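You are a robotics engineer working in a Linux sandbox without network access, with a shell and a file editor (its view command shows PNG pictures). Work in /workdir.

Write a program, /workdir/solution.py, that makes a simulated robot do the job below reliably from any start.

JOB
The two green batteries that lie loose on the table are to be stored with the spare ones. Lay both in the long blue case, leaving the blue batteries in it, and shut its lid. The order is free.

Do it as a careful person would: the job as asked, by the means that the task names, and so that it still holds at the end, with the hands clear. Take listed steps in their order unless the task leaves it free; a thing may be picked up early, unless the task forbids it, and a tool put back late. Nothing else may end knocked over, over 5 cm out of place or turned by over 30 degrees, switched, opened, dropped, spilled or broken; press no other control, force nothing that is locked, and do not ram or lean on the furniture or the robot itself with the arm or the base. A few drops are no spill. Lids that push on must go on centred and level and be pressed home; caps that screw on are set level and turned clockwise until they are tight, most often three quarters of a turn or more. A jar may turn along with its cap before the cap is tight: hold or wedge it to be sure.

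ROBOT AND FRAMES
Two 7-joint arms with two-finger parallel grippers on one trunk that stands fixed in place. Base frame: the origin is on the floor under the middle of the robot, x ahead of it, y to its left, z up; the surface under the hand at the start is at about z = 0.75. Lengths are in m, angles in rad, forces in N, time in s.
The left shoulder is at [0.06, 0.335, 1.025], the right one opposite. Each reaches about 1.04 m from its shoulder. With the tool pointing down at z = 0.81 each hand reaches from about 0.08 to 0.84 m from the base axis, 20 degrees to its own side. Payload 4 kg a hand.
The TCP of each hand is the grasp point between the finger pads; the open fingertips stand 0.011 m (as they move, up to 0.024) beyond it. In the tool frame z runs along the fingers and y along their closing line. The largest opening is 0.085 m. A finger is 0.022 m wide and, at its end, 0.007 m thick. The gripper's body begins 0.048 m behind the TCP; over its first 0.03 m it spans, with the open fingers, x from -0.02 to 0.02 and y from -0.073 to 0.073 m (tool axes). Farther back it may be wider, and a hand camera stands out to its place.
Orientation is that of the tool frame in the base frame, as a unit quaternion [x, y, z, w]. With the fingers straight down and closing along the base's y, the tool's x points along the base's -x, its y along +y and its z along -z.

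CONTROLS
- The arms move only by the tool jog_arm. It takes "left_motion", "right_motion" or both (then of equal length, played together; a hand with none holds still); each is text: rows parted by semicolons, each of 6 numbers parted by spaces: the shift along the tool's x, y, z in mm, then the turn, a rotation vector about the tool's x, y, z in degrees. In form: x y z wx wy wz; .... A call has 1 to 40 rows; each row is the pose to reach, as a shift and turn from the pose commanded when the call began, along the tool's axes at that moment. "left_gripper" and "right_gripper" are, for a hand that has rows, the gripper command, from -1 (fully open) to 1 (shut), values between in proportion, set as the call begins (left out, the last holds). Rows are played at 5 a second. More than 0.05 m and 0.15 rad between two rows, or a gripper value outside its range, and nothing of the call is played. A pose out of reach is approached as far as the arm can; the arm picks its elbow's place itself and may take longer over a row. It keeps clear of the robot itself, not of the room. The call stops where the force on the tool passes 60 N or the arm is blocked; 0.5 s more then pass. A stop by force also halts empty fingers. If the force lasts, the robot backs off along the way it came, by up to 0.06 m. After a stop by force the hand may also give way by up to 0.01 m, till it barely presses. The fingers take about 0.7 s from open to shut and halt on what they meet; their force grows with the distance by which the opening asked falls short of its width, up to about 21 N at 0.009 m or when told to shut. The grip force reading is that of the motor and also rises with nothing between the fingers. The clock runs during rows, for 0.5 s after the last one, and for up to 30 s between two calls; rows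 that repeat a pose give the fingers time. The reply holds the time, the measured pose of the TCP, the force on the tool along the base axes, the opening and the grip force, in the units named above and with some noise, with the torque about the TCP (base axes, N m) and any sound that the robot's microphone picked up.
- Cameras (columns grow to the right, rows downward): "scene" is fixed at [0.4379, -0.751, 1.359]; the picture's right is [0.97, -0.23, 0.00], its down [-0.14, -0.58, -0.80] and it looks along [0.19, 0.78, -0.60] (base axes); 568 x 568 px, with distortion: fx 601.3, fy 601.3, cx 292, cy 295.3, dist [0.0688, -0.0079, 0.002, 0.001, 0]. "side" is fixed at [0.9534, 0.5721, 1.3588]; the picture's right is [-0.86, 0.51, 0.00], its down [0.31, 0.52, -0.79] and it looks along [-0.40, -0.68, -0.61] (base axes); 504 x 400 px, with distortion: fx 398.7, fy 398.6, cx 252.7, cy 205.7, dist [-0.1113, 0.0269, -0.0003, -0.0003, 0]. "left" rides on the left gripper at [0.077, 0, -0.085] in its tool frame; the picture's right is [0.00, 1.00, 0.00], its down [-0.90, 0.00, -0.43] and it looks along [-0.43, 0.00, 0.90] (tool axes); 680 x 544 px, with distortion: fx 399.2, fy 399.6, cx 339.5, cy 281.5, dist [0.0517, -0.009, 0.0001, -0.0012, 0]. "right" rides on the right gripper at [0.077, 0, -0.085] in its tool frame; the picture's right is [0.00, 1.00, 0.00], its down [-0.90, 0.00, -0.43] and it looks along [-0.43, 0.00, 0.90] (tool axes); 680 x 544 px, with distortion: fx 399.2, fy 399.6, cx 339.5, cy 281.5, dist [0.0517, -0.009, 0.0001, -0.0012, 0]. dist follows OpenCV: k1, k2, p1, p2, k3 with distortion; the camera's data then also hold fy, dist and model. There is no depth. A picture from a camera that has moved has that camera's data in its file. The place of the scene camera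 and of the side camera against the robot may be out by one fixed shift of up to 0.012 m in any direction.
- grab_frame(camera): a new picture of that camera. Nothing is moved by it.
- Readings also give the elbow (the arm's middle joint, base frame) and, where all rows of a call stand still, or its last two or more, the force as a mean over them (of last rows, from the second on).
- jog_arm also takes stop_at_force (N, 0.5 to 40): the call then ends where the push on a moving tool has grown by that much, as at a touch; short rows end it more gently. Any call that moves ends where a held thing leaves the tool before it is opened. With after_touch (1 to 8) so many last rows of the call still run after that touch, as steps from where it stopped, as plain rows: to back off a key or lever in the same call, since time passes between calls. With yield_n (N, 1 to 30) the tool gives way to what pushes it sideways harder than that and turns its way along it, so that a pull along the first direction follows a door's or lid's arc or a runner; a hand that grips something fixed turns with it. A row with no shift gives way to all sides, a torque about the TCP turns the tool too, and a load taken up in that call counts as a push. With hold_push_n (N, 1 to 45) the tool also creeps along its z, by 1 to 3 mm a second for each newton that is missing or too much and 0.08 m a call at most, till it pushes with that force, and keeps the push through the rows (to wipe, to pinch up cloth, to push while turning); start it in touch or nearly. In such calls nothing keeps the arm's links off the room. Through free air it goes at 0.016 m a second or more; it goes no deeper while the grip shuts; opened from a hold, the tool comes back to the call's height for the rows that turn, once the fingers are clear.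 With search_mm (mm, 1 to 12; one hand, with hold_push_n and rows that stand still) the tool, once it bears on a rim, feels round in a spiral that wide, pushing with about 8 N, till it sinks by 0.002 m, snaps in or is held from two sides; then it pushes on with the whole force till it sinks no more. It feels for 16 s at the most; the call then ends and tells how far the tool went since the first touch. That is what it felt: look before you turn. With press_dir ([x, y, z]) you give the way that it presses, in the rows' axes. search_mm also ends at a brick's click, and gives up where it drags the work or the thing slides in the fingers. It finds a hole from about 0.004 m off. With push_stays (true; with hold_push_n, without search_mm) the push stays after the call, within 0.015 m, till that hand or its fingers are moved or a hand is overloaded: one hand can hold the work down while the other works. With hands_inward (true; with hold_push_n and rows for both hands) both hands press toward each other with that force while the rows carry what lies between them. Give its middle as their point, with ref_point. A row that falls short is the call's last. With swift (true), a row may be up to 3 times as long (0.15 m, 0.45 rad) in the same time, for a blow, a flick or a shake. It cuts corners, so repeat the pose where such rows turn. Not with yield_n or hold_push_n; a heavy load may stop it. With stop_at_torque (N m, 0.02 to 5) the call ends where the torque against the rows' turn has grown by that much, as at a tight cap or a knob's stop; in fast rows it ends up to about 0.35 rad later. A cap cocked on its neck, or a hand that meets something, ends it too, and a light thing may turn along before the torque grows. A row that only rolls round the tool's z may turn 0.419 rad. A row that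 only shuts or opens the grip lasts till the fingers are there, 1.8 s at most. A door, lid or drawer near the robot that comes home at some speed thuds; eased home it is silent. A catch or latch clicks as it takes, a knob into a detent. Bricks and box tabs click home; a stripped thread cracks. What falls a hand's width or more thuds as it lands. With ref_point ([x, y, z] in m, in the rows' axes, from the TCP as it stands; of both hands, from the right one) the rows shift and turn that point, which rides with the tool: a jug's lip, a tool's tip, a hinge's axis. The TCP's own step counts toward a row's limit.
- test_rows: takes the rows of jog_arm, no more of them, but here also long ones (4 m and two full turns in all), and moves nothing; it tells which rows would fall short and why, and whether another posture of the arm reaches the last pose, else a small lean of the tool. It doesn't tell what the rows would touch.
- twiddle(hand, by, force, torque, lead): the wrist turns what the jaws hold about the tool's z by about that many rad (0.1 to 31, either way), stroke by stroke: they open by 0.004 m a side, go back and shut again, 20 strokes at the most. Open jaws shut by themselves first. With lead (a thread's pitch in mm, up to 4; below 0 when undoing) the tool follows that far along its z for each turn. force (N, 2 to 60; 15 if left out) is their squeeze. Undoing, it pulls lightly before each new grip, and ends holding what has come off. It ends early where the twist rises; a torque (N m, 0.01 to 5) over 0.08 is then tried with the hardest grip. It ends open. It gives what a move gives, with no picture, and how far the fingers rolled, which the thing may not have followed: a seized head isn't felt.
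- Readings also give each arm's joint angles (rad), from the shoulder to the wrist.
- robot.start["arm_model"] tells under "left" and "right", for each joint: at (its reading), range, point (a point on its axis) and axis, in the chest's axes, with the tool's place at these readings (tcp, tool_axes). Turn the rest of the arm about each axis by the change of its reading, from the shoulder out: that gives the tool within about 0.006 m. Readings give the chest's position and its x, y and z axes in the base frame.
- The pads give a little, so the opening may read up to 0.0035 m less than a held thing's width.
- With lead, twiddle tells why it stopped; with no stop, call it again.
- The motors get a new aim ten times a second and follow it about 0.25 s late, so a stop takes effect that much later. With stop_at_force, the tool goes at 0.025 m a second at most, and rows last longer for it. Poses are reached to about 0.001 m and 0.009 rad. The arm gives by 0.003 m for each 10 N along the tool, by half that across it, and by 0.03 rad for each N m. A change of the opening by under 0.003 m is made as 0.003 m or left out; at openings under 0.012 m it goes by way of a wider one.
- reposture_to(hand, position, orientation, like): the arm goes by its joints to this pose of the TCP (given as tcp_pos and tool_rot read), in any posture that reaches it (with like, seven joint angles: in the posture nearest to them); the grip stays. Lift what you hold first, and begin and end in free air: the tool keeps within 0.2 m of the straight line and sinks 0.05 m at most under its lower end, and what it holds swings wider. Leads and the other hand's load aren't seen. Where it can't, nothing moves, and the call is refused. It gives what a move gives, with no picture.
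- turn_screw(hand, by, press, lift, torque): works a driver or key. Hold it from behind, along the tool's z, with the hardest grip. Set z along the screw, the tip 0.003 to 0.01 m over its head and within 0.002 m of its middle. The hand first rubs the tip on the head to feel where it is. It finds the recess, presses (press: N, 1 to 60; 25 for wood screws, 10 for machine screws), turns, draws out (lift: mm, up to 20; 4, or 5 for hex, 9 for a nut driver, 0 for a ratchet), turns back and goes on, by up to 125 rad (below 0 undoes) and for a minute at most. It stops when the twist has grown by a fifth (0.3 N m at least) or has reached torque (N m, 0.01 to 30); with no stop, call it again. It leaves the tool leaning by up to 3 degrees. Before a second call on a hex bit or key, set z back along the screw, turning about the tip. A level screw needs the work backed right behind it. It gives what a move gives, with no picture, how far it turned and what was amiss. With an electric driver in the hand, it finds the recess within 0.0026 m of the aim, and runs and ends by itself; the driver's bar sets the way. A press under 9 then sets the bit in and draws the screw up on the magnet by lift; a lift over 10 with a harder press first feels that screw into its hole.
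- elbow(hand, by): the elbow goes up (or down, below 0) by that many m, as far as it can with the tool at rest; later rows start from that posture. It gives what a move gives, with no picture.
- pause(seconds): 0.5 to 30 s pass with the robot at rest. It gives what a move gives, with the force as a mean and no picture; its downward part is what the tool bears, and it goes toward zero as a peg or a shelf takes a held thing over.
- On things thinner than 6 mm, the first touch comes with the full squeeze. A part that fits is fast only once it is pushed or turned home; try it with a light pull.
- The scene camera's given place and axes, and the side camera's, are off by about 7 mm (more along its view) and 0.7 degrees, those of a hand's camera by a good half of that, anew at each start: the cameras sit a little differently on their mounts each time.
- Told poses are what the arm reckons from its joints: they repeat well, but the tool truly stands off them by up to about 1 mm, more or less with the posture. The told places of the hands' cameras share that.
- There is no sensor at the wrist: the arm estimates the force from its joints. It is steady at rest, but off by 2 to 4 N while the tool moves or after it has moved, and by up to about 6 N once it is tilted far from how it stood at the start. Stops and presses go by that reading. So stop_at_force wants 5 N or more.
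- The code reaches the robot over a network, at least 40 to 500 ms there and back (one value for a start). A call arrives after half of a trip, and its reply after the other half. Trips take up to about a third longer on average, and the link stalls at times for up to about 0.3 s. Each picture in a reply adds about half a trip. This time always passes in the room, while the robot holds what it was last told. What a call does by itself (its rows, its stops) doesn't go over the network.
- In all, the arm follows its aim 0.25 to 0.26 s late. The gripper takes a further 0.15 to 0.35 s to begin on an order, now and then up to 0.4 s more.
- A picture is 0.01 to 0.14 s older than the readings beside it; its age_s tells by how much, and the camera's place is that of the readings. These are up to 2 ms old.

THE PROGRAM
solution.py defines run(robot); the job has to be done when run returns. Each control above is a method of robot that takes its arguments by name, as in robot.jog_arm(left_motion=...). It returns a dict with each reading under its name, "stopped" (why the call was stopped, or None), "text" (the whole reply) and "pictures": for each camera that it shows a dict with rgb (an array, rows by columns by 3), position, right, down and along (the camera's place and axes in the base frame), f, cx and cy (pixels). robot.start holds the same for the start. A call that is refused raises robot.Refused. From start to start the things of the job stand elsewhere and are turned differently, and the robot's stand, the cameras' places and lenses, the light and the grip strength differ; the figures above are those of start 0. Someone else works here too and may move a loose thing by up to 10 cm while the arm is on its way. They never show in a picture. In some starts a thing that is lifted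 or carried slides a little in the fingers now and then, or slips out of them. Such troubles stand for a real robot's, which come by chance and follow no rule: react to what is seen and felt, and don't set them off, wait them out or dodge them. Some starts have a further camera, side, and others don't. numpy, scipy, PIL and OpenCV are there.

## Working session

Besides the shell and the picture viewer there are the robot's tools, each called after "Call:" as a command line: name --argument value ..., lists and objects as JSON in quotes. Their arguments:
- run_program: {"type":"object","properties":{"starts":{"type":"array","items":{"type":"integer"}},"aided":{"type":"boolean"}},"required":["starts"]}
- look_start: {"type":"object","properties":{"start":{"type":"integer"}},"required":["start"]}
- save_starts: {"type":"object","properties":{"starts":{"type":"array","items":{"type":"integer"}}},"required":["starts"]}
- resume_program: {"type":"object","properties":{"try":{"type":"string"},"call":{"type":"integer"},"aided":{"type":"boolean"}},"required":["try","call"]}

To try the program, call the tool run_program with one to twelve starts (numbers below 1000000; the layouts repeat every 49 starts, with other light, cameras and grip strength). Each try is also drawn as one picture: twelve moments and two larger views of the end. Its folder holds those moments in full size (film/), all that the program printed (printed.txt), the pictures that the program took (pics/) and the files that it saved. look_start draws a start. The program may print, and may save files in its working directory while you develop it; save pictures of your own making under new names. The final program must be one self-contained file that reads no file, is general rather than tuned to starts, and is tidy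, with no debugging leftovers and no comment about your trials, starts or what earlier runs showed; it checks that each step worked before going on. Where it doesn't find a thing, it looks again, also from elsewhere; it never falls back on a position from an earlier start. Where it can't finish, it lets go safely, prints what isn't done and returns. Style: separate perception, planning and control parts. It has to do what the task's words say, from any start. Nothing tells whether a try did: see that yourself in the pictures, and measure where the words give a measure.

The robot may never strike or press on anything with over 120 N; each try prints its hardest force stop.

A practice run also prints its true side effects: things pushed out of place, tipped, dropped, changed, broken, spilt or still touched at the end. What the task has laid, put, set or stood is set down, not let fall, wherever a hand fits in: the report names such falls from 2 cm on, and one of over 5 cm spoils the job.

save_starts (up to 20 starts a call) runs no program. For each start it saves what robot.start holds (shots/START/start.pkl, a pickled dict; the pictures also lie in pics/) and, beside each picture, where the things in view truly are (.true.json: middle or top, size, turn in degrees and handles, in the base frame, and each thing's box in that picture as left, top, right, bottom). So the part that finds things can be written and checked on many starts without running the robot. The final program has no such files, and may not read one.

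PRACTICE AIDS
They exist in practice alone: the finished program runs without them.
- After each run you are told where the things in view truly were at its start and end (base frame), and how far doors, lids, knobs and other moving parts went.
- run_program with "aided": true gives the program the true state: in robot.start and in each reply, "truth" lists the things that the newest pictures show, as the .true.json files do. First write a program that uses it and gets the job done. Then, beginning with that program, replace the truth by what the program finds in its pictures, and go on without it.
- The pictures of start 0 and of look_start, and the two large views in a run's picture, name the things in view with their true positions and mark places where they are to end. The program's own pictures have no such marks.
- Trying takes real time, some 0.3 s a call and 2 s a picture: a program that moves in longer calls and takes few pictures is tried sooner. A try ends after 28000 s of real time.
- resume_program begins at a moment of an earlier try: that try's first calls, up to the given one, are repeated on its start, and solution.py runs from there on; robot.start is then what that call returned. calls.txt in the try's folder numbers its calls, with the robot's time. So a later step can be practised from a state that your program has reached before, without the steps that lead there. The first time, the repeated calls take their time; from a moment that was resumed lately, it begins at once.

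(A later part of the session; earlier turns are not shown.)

View /workdir/pics/m.png

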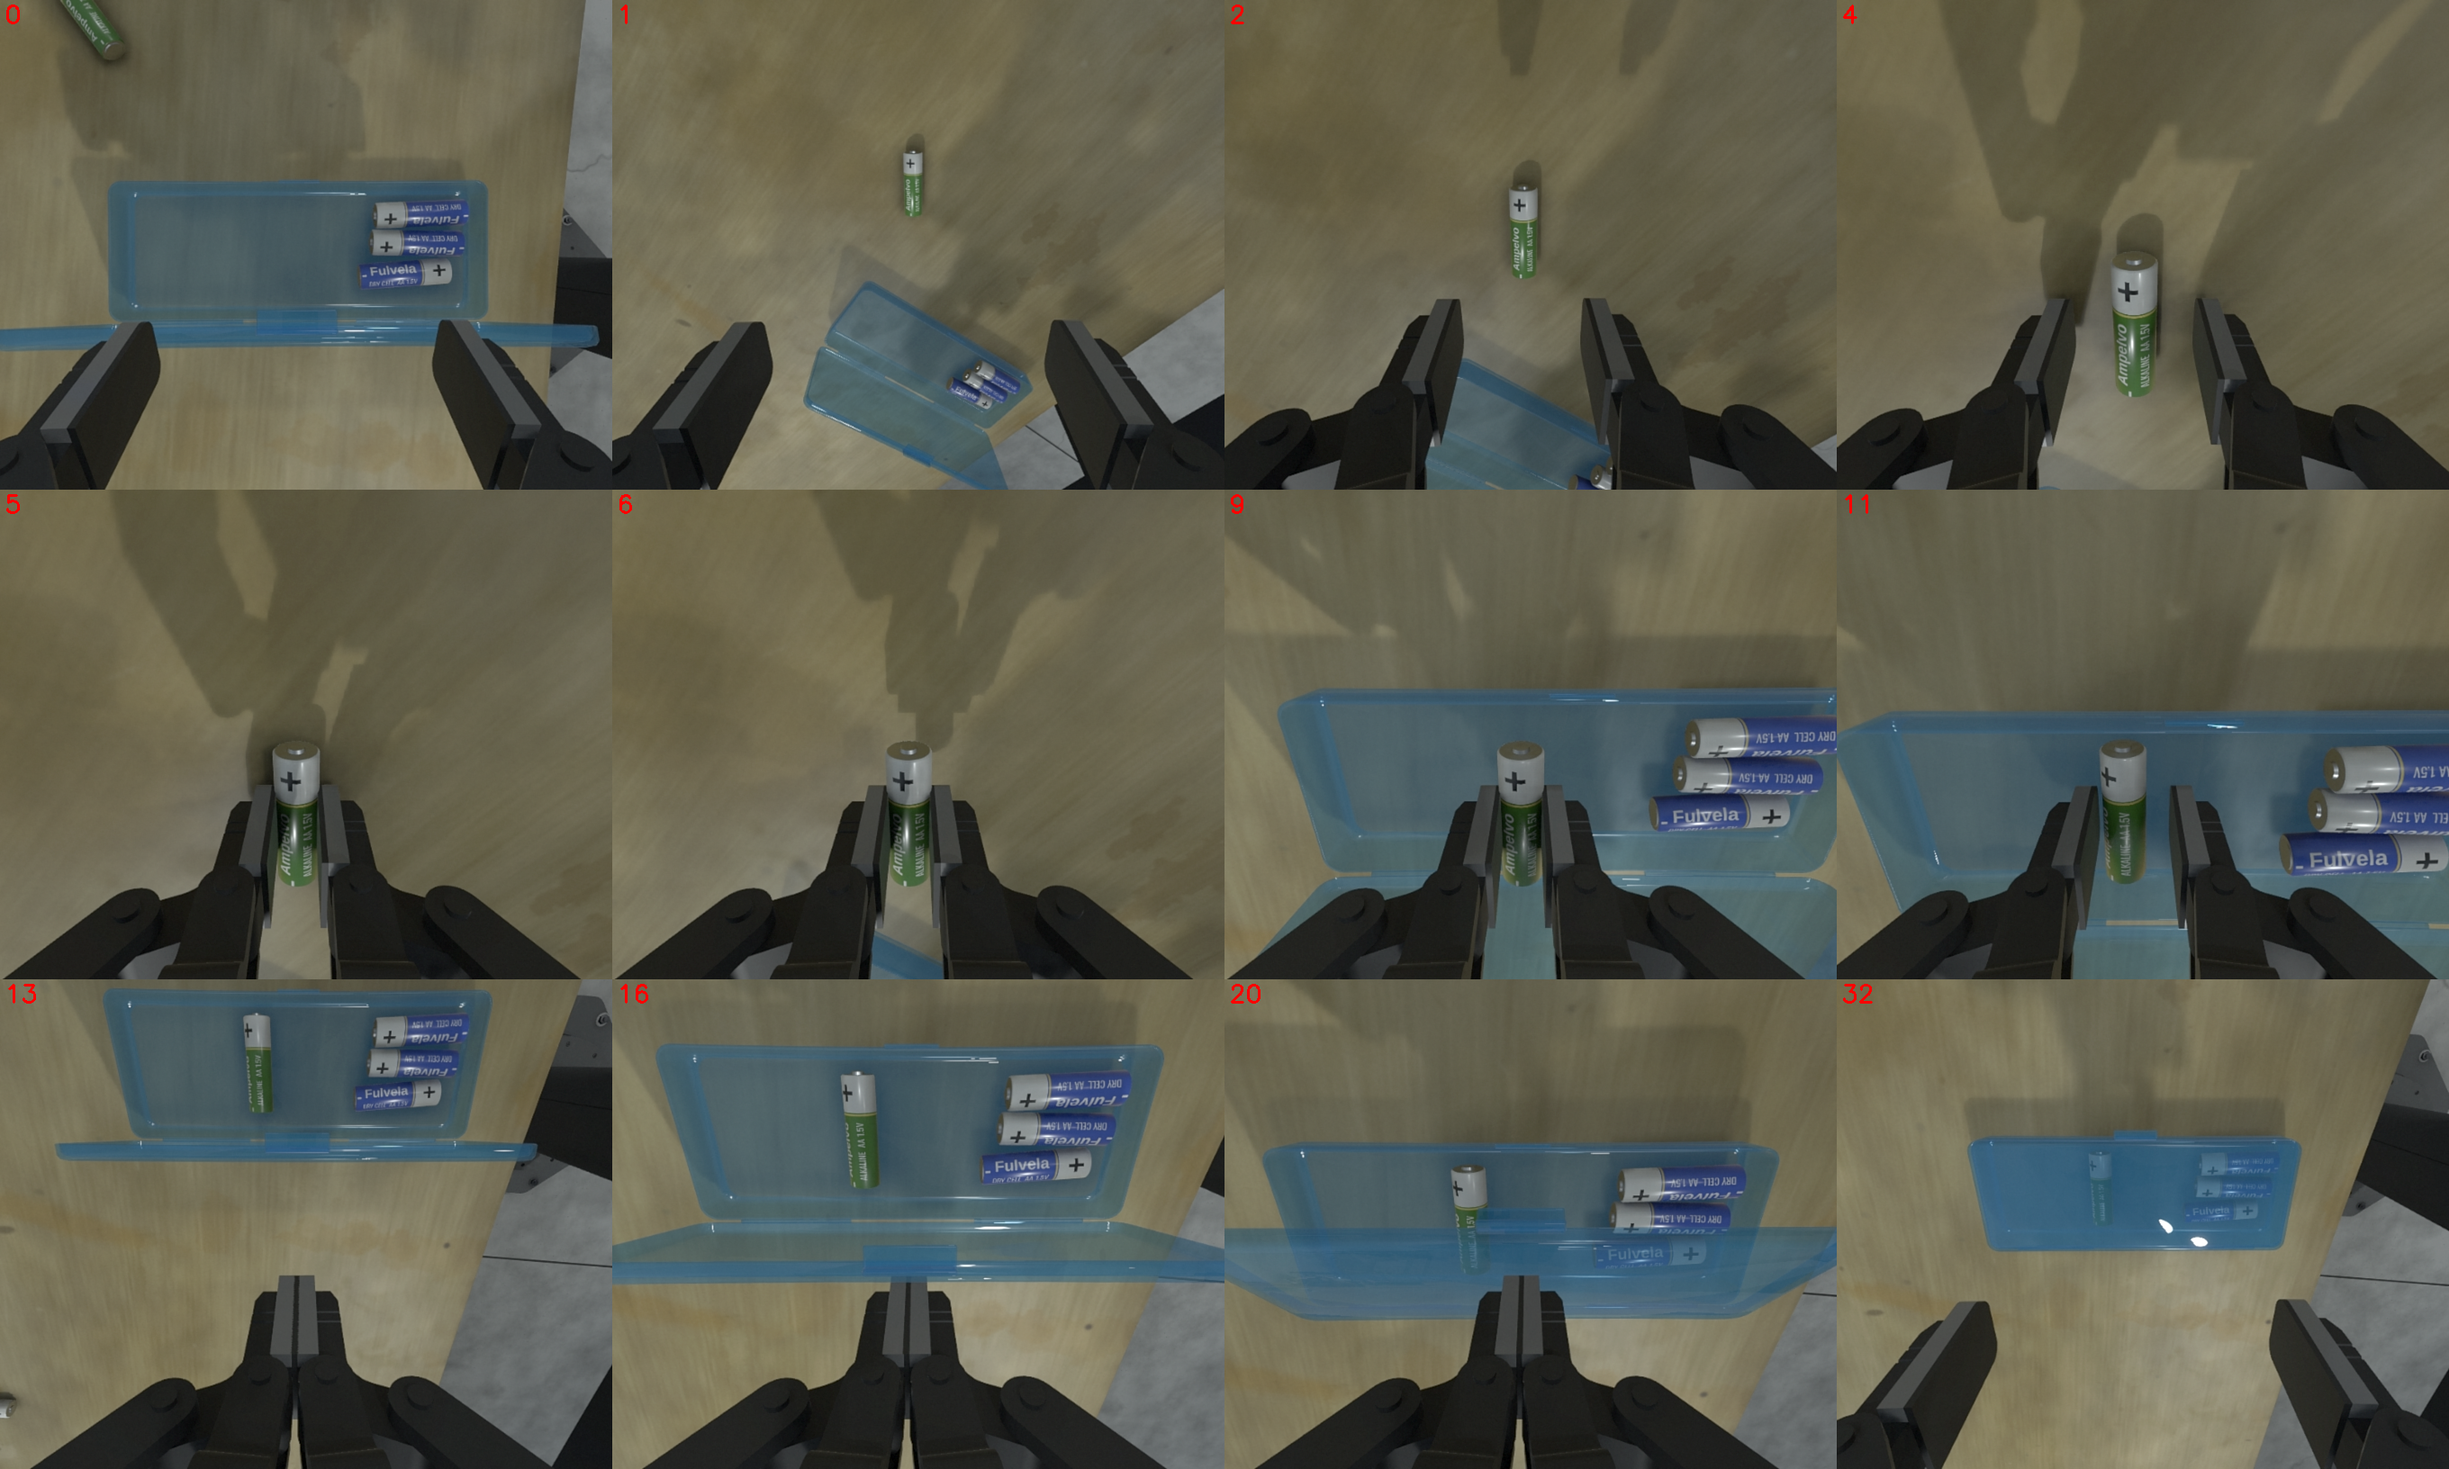

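View /workdir/start0/pics/000_scene.png

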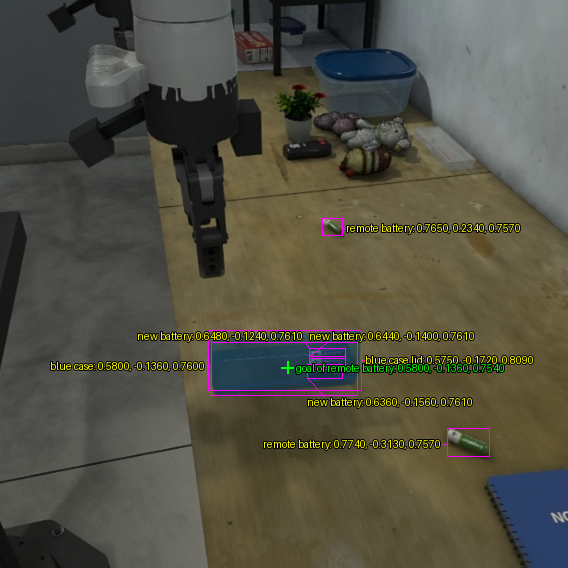

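```bash
cd /workdir && python -c "
import pickle,numpy as np,json
for s in (0,1,4,20,44):
    d=pickle.load(open(f'shots/{s}/start.pkl','rb'))
    print(s,d['chest position'],d['left_tcp_pos'],d['right_tcp_pos'],d['left_joint angles'],d['right_joint angles'])
    if s==0:
        print(list(d.keys()))
        for k,v in d['arm_model']['left'].items(): print(k,v)
    m=d['arm_model']['left'];P=np.array(m['point']);A=np.array(m['axis'])
    print(P[0]+A[0]*((P[1]-P[0])@A[0])+d['chest position'], (np.array(m['tcp'])-P[5])@np.array(m['tool_axes'][2]))
print(json.dumps(json.load(open('shots/0/pics/000_scene.true.json')))[:2500])
"; cat runs/005_start1/calls.txt | head -20; ls runs/005_start1/pics | head; cat runs/005_start1/pics/*right.json | head -30
```

```text
0 [0.0001, 0.0, 1.0248] [0.4348, 0.1487, 1.0683] [0.4765, -0.2615, 1.0637] [-0.007, 0.316, -0.632, 1.473, 0.187, 1.412, 2.515] [-0.609, 0.578, -1.326, 1.456, 0.559, 1.534, 2.449]
['stopped', 'text', 't', 'left_tcp_pos', 'left_tool_rot', 'left_force', 'left_torque', 'left_grip_width', 'left_grasp_force', 'left_joint angles', 'left_elbow', 'right_tcp_pos', 'right_tool_rot', 'right_force', 'right_torque', 'right_grip_width', 'right_grasp_force', 'right_joint angles', 'right_elbow', 'chest position', 'chest axes', 'pictures', 'arm_model']
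at [-0.00698, 0.31608, -0.63163, 1.47306, 0.18745, 1.41145, 2.5145]
range [[-3.05433, 3.05433], [-2.19911, 2.19911], [-3.05433, 3.05433], [0.03491, 2.53073], [-3.05433, 3.05433], [-2.04204, 2.04204], [-3.05433, 3.05433]]
point [[0.06, 0.33, -0.1284], [0.06, 0.3354, 0.0], [0.1253, 0.3422, 0.2], [0.1871, 0.3375, 0.4011], [0.3499, 0.211, 0.3696], [0.4343, 0.1492, 0.3529], [0.4345, 0.1489, 0.1855]]
axis [[0.0, 0.0, -1.0], [-0.007, 1.0, 0.0], [0.3108, 0.0022, 0.9505], [0.5556, 0.8109, -0.1835], [0.7978, -0.5821, -0.1569], [0.5895, 0.8078, 0.0006], [0.0018, -0.0006, -1.0]]
slides [False, False, False, False, False, False, False]
tcp [0.4348, 0.1489, 0.0434]
tool_axes [[-1.0, 0.0033, -0.0018], [0.0033, 1.0, -0.0006], [0.0018, -0.0006, -1.0]]
[0.0601 0.33   1.0248] 0.30950108
1 [0.0002, 0.0001, 1.0248] [0.4177, 0.1917, 1.0893] [0.4675, -0.2775, 1.0565] [-0.391, 0.311, -1.03, 1.504, 0.265, 1.475, 2.499] [-0.691, 0.604, -1.41, 1.51, 0.595, 1.531, 2.429]
[0.0602 0.3301 1.0248] 0.30950031
4 [0.0001, -0.0, 1.0248] [0.5085, 0.191, 1.0289] [0.507, -0.1962, 1.0077] [-0.138, 0.492, -0.709, 1.391, 0.319, 1.374, 2.569] [-0.241, 0.552, -0.88, 1.445, 0.428, 1.342, 2.48]
[0.0601 0.33   1.0248] 0.30950095
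20 [-0.0, 0.0001, 1.0247] [0.5222, 0.1499, 1.0275] [0.3029, -0.58, 1.0876] [0.026, 0.532, -0.593, 1.297, 0.291, 1.398, 2.539] [-0.827, 0.089, -0.021, 1.632, -0.003, 1.419, -2.337]
[0.06   0.3301 1.0247] 0.30950018
44 [-0.0001, 0.0, 1.0249] [0.4674, 0.2778, 1.0841] [0.5352, -0.0933, 1.0146] [-0.614, 0.438, -1.143, 1.438, 0.396, 1.515, 2.628] [0.197, 0.607, -0.499, 1.187, 0.279, 1.412, 2.478]
[0.0599 0.33   1.0249] 0.30950074
{"time_s": 0.0, "things": [{"name": "remote battery", "centre": [0.774, -0.313, 0.757], "size": [0.05, 0.014, 0.014], "yaw": 136.0, "tilt": 0, "foot_top_z": [0.75, 0.764], "box": [447, 428, 489, 456]}, {"name": "blue case", "top": [0.58, -0.136, 0.754], "size": [0.192, 0.066], "yaw": 173.0}, {"name": "remote battery", "centre": [0.765, 0.234, 0.757], "size": [0.05, 0.014, 0.014], "yaw": 109.0, "tilt": 0, "foot_top_z": [0.75, 0.764], "box": [322, 218, 342, 235]}, {"name": "blue case lid", "centre": [0.575, -0.172, 0.809], "handles": [[0.577, -0.162, 0.848]], "moves": "turns", "axis": [0.99, -0.13, 0.0], "pivot": [0.575, -0.173, 0.77], "now": 79.9, "shut_open": [0.0, 95.0], "box": [208, 330, 361, 390]}, {"name": "blue case", "centre": [0.58, -0.136, 0.76], "size": [0.2, 0.074, 0.02], "yaw": 173.0, "tilt": 0, "foot_top_z": [0.75, 0.77], "box": [211, 342, 357, 395]}, {"name": "new battery", "centre": [0.636, -0.156, 0.761], "size": [0.05, 0.014, 0.014], "yaw": -3.0, "tilt": 7, "foot_top_z": [0.753, 0.769], "box": [307, 364, 342, 378]}, {"name": "new battery", "centre": [0.644, -0.14, 0.761], "size": [0.05, 0.014, 0.014], "yaw": 172.0, "tilt": 7, "foot_top_z": [0.753, 0.769], "box": [309, 356, 345, 367]}, {"name": "new battery", "centre": [0.648, -0.124, 0.761], "size": [0.05, 0.014, 0.014], "yaw": 175.0, "tilt": 7, "foot_top_z": [0.753, 0.769], "box": [309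, 348, 345, 358]}]}
1 1.3 s jog_arm
2 15.4 s reposture_to
3 16.8 s jog_arm
4 16.9 s grab_frame
5 18.5 s jog_arm
6 22.5 s reposture_to
7 22.6 s grab_frame
8 24.5 s jog_arm
9 24.6 s grab_frame
10 25.7 s jog_arm
11 25.8 s grab_frame
12 27.6 s jog_arm
13 27.7 s grab_frame
14 29.2 s jog_arm
15 29.3 s grab_frame
16 30.3 s jog_arm
17 30.4 s grab_frame
18 32.3 s jog_arm
19 35.5 s reposture_to
20 35.6 s grab_frame
000_left.json
000_left.png
000_right.json
000_right.png
000_scene.json
000_scene.png
000_side.json
000_side.png
005_right.json
005_right.png
{"position": [0.3905, -0.2775, 1.1408], "right": [0.0004, 1.0, -0.001], "down": [0.9025, 0.0, 0.4306], "along": [0.4306, -0.001, -0.9025], "f": 399.2, "cx": 339.5, "cy": 281.5, "fy": 399.6, "dist": [0.0517, -0.009, 0.0001, -0.0012, 0], "model": "radial", "age_s": 0.047}{"position": [0.5402, -0.0507, 0.9691], "right": [-0.9961, -0.0884, 0.0024], "down": [-0.0884, 0.9961, -0.0017], "along": [-0.0022, -0.0019, -1.0], "f": 399.2, "cx": 339.5, "cy": 281.5, "fy": 399.6, "dist": [0.0517, -0.009, 0.0001, -0.0012, 0], "model": "radial", "age_s": 0.042}{"position": [0.717, -0.2294, 1.042], "right": [-0.755, -0.6557, 0.0002], "down": [-0.5923, 0.6822, 0.4286], "along": [-0.2812, 0.3235, -0.9035], "f": 399.2, "cx": 339.5, "cy": 281.5, "fy": 399.6, "dist": [0.0517, -0.009, 0.0001, -0.0012, 0], "model": "radial", "age_s": 0.047}{"position": [0.7168, -0.2288, 0.9415], "right": [-0.755, -0.6557, 0.0034], "down": [-0.5911, 0.6827, 0.4295], "along": [-0.2839, 0.3223, -0.9031], "f": 399.2, "cx": 339.5, "cy": 281.5, "fy": 399.6, "dist": [0.0517, -0.009, 0.0001, -0.0012, 0], "model": "radial", "age_s": 0.05}{"position": [0.7176, -0.2286, 0.8915], "right": [-0.7548, -0.6559, 0.0031], "down": [-0.5913, 0.6826, 0.4297], "along": [-0.284, 0.3224, -0.903],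 "f": 399.2, "cx": 339.5, "cy": 281.5, "fy": 399.6, "dist": [0.0517, -0.009, 0.0001, -0.0012, 0], "model": "radial", "age_s": 0.021}{"position": [0.7169, -0.2285, 0.8606], "right": [-0.7549, -0.6559, 0.0032], "down": [-0.5912, 0.6825, 0.4298], "along": [-0.284, 0.3225, -0.9029], "f": 399.2, "cx": 339.5, "cy": 281.5, "fy": 399.6, "dist": [0.0517, -0.009, 0.0001, -0.0012, 0], "model": "radial", "age_s": 0.043}{"position": [0.7169, -0.2285, 0.8607], "right": [-0.7549, -0.6559, 0.0029], "down": [-0.5913, 0.6825, 0.4296], "along": [-0.2837, 0.3226, -0.903], "f": 399.2, "cx": 339.5, "cy": 281.5, "fy": 399.6, "dist": [0.0517, -0.009, 0.0001, -0.0012, 0], "model": "radial", "age_s": 0.024}{"position": [0.7175, -0.2283, 0.8911], "right": [-0.7549, -0.6558, 0.0026], "down": [-0.5916, 0.6826, 0.4292], "along": [-0.2832, 0.3224, -0.9032], "f": 399.2, "cx": 339.5, "cy": 281.5, "fy": 399.6, "dist": [0.0517, -0.009, 0.0001, -0.0012, 0], "model": "radial", "age_s": 0.038}{"position": [0.568, -0.1456, 1.0346], "right": [-0.9959, -0.0909, -0.0024], "down": [-0.0832, 0.9005, 0.427], "along": [-0.0367, 0.4253, -0.9043], "f": 399.2, "cx": 339.5, "cy": 281.5, "fy": 399.6, "dist": [0.0517, -0.009, 0.0001, -0.0012, 0], "model": "radial", "age_s": 0.031}{"position": [0.5691, -0.1506, 0.9745], "right": [-0.9959, -0.0908, -0.0019], "down": [-0.0829, 0.9008, 0.4264], "along": [-0.037, 0.4248, -0.9045], "f": 399.2, "cx": 339.5, "cy": 281.5, "fy": 399.6, "dist": [0.0517, -0.009, 0.0001, -0.0012, 0], "model": "radial", "age_s": 0.045}{"position": [0.5665, -0.1281, 0.889], "right": [-0.9959, -0.0913, -0.0023], "down": [-0.0835, 0.9006, 0.4265], "along": [-0.0368, 0.4249, -0.9045], "f": 399.2, "cx": 339.5, "cy": 281.5, "fy": 399.6, "dist": [0.0517, -0.009, 0.0001, -0.0012, 0], "model": "radial", "age_s":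 0.048}{"position": [0.5666, -0.1284, 0.8658], "right": [-0.9959, -0.091, -0.0017], "down": [-0.0831, 0.9006, 0.4265], "along": [-0.0372, 0.4249, -0.9045], "f": 399.2, "cx": 339.5, "cy": 281.5, "fy": 399.6, "dist": [0.0517, -0.009, 0.0001, -0.0012, 0], "model": "radial", "age_s": 0.024}{"position": [0.5667, -0.1284, 0.866], "right": [-0.9959, -0.091, -0.002], "down": [-0.0832, 0.9006, 0.4266], "along": [-0.037, 0.425, -0.9045], "f": 399.2, "cx": 339.5, "cy": 281.5, "fy": 399.6, "dist": [0.0517, -0.009, 0.0001, -0.0012, 0], "model": "radial", "age_s": 0.038}{"position": [0.5678, -0.1453, 0.9951], "right": [-0.9958, -0.0909, -0.0031], "down": [-0.0835, 0.9006, 0.4265], "along": [-0.0359, 0.425, -0.9044], "f": 399.2, "cx": 339.5, "cy": 281.5, "fy": 399.6, "dist": [0.0517, -0.009, 0.0001, -0.0012, 0], "model": "radial", "age_s": 0.041}{"position": [0.5404, -0.0618, 0.9991], "right": [-0.9958, -0.0914, -0.0015], "down": [-0.0832, 0.9002, 0.4275], "along": [-0.0377, 0.4258, -0.904], "f": 399.2, "cx": 339.5, "cy": 281.5, "fy": 399.6, "dist": [0.0517, -0.009, 0.0001, -0.0012, 0], "model": "radial", "age_s": 0.021}{"position": [0.541, -0.0626, 0.9387], "right": [-0.9959, -0.0906, -0.0], "down": [-0.0817, 0.8992, 0.4299], "along": [-0.0389, 0.4282, -0.9029], "f": 399.2, "cx": 339.5, "cy": 281.5, "fy": 399.6, "dist": [0.0517, -0.009, 0.0001, -0.0012, 0], "model": "radial", "age_s": 0.026}{"position": [0.5422, -0.079, 0.9378], "right": [-0.996, -0.0903, -0.0009], "down": [-0.0819, 0.8989, 0.4305], "along": [-0.0381, 0.4288, -0.9026], "f": 399.2, "cx": 339.5, "cy": 281.5, "fy": 399.6, "dist": [0.0517, -0.009, 0.0001, -0.0012, 0], "model": "radial", "age_s": 0.04}{"position": [0.5439, -0.0886, 0.9375], "right": [-0.9959, -0.0905, -0.0006], "down": [-0.082, 0.8989, 0.4304], "along": [-0.0384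, 0.4287, -0.9026], "f": 399.2, "cx": 339.5, "cy": 281.5, "fy": 399.6, "dist": [0.0517, -0.009, 0.0001, -0.0012, 0], "model": "radial", "age_s": 0.034}{"position": [0.5442, -0.0988, 0.9351], "right": [-0.996, -0.0899, -0.0014], "down": [-0.0817, 0.8988, 0.4305], "along": [-0.0374, 0.4289, -0.9026], "f": 399.2, "cx": 339.5, "cy": 281.5, "fy": 399.6, "dist": [0.0517, -0.009, 0.0001, -0.0012, 0], "model": "radial", "age_s": 0.039}{"position": [0.5451, -0.1079, 0.9303], "right": [-0.996, -0.0903, -0.0004], "down": [-0.0817, 0.899, 0.4304], "along": [-0.0386, 0.4286, -0.9027], "f": 399.2, "cx": 339.5, "cy": 281.5, "fy": 399.6, "dist": [0.0517, -0.009, 0.0001, -0.0012, 0], "model": "radial", "age_s": 0.02}{"position": [0.5457, -0.1166, 0.9246], "right": [-0.9959, -0.0905, 0.0001], "down": [-0.0816, 0.8991, 0.4302], "along": [-0.0389, 0.4285, -0.9027], "f": 399.2, "cx": 339.5, "cy": 281.5, "fy": 399.6, "dist": [0.0517, -0.009, 0.0001, -0.0012, 0], "model": "radial", "age_s": 0.034}{"position": [0.5463, -0.1235, 0.917], "right": [-0.996, -0.0901, -0.0005], "down": [-0.0815, 0.8991, 0.4301], "along": [-0.0383, 0.4283, -0.9028], "f": 399.2, "cx": 339.5, "cy": 281.5, "fy": 399.6, "dist": [0.0517, -0.009, 0.0001, -0.0012, 0], "model": "radial", "age_s": 0.048}{"position": [0.5472, -0.1298, 0.9092], "right": [-0.9959, -0.0904, -0.0005], "down": [-0.0818, 0.899, 0.4302], "along": [-0.0384, 0.4286, -0.9027], "f": 399.2, "cx": 339.5, "cy": 281.5, "fy": 399.6, "dist": [0.0517, -0.009, 0.0001, -0.0012, 0], "model": "radial", "age_s": 0.019}{"position": [0.5476, -0.1347, 0.9001], "right": [-0.996, -0.0899, -0.0004], "down": [-0.0814, 0.8991, 0.4301], "along": [-0.0385, 0.4284, -0.9028], "f": 399.2, "cx": 339.5, "cy": 281.5, "fy": 399.6, "dist": [0.0517, -0.009, 0.0001, -0.0012, 0], "model":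 "radial", "age_s": 0.034}{"position": [0.5471, -0.1357, 0.8946], "right": [-0.996, -0.0902, -0.0], "down": [-0.0814, 0.8992, 0.43], "along": [-0.0388, 0.4282, -0.9029], "f": 399.2, "cx": 339.5, "cy": 281.5, "fy": 399.6, "dist": [0.0517, -0.009, 0.0001, -0.0012, 0], "model": "radial", "age_s": 0.049}{"position": [0.5479, -0.136, 0.9991], "right": [-0.9959, -0.0906, 0.0028], "down": [-0.0807, 0.8992, 0.4298], "along": [-0.0414, 0.4279, -0.9029], "f": 399.2, "cx": 339.5, "cy": 281.5, "fy": 399.6, "dist": [0.0517, -0.009, 0.0001, -0.0012, 0], "model": "radial", "age_s": 0.033}
```

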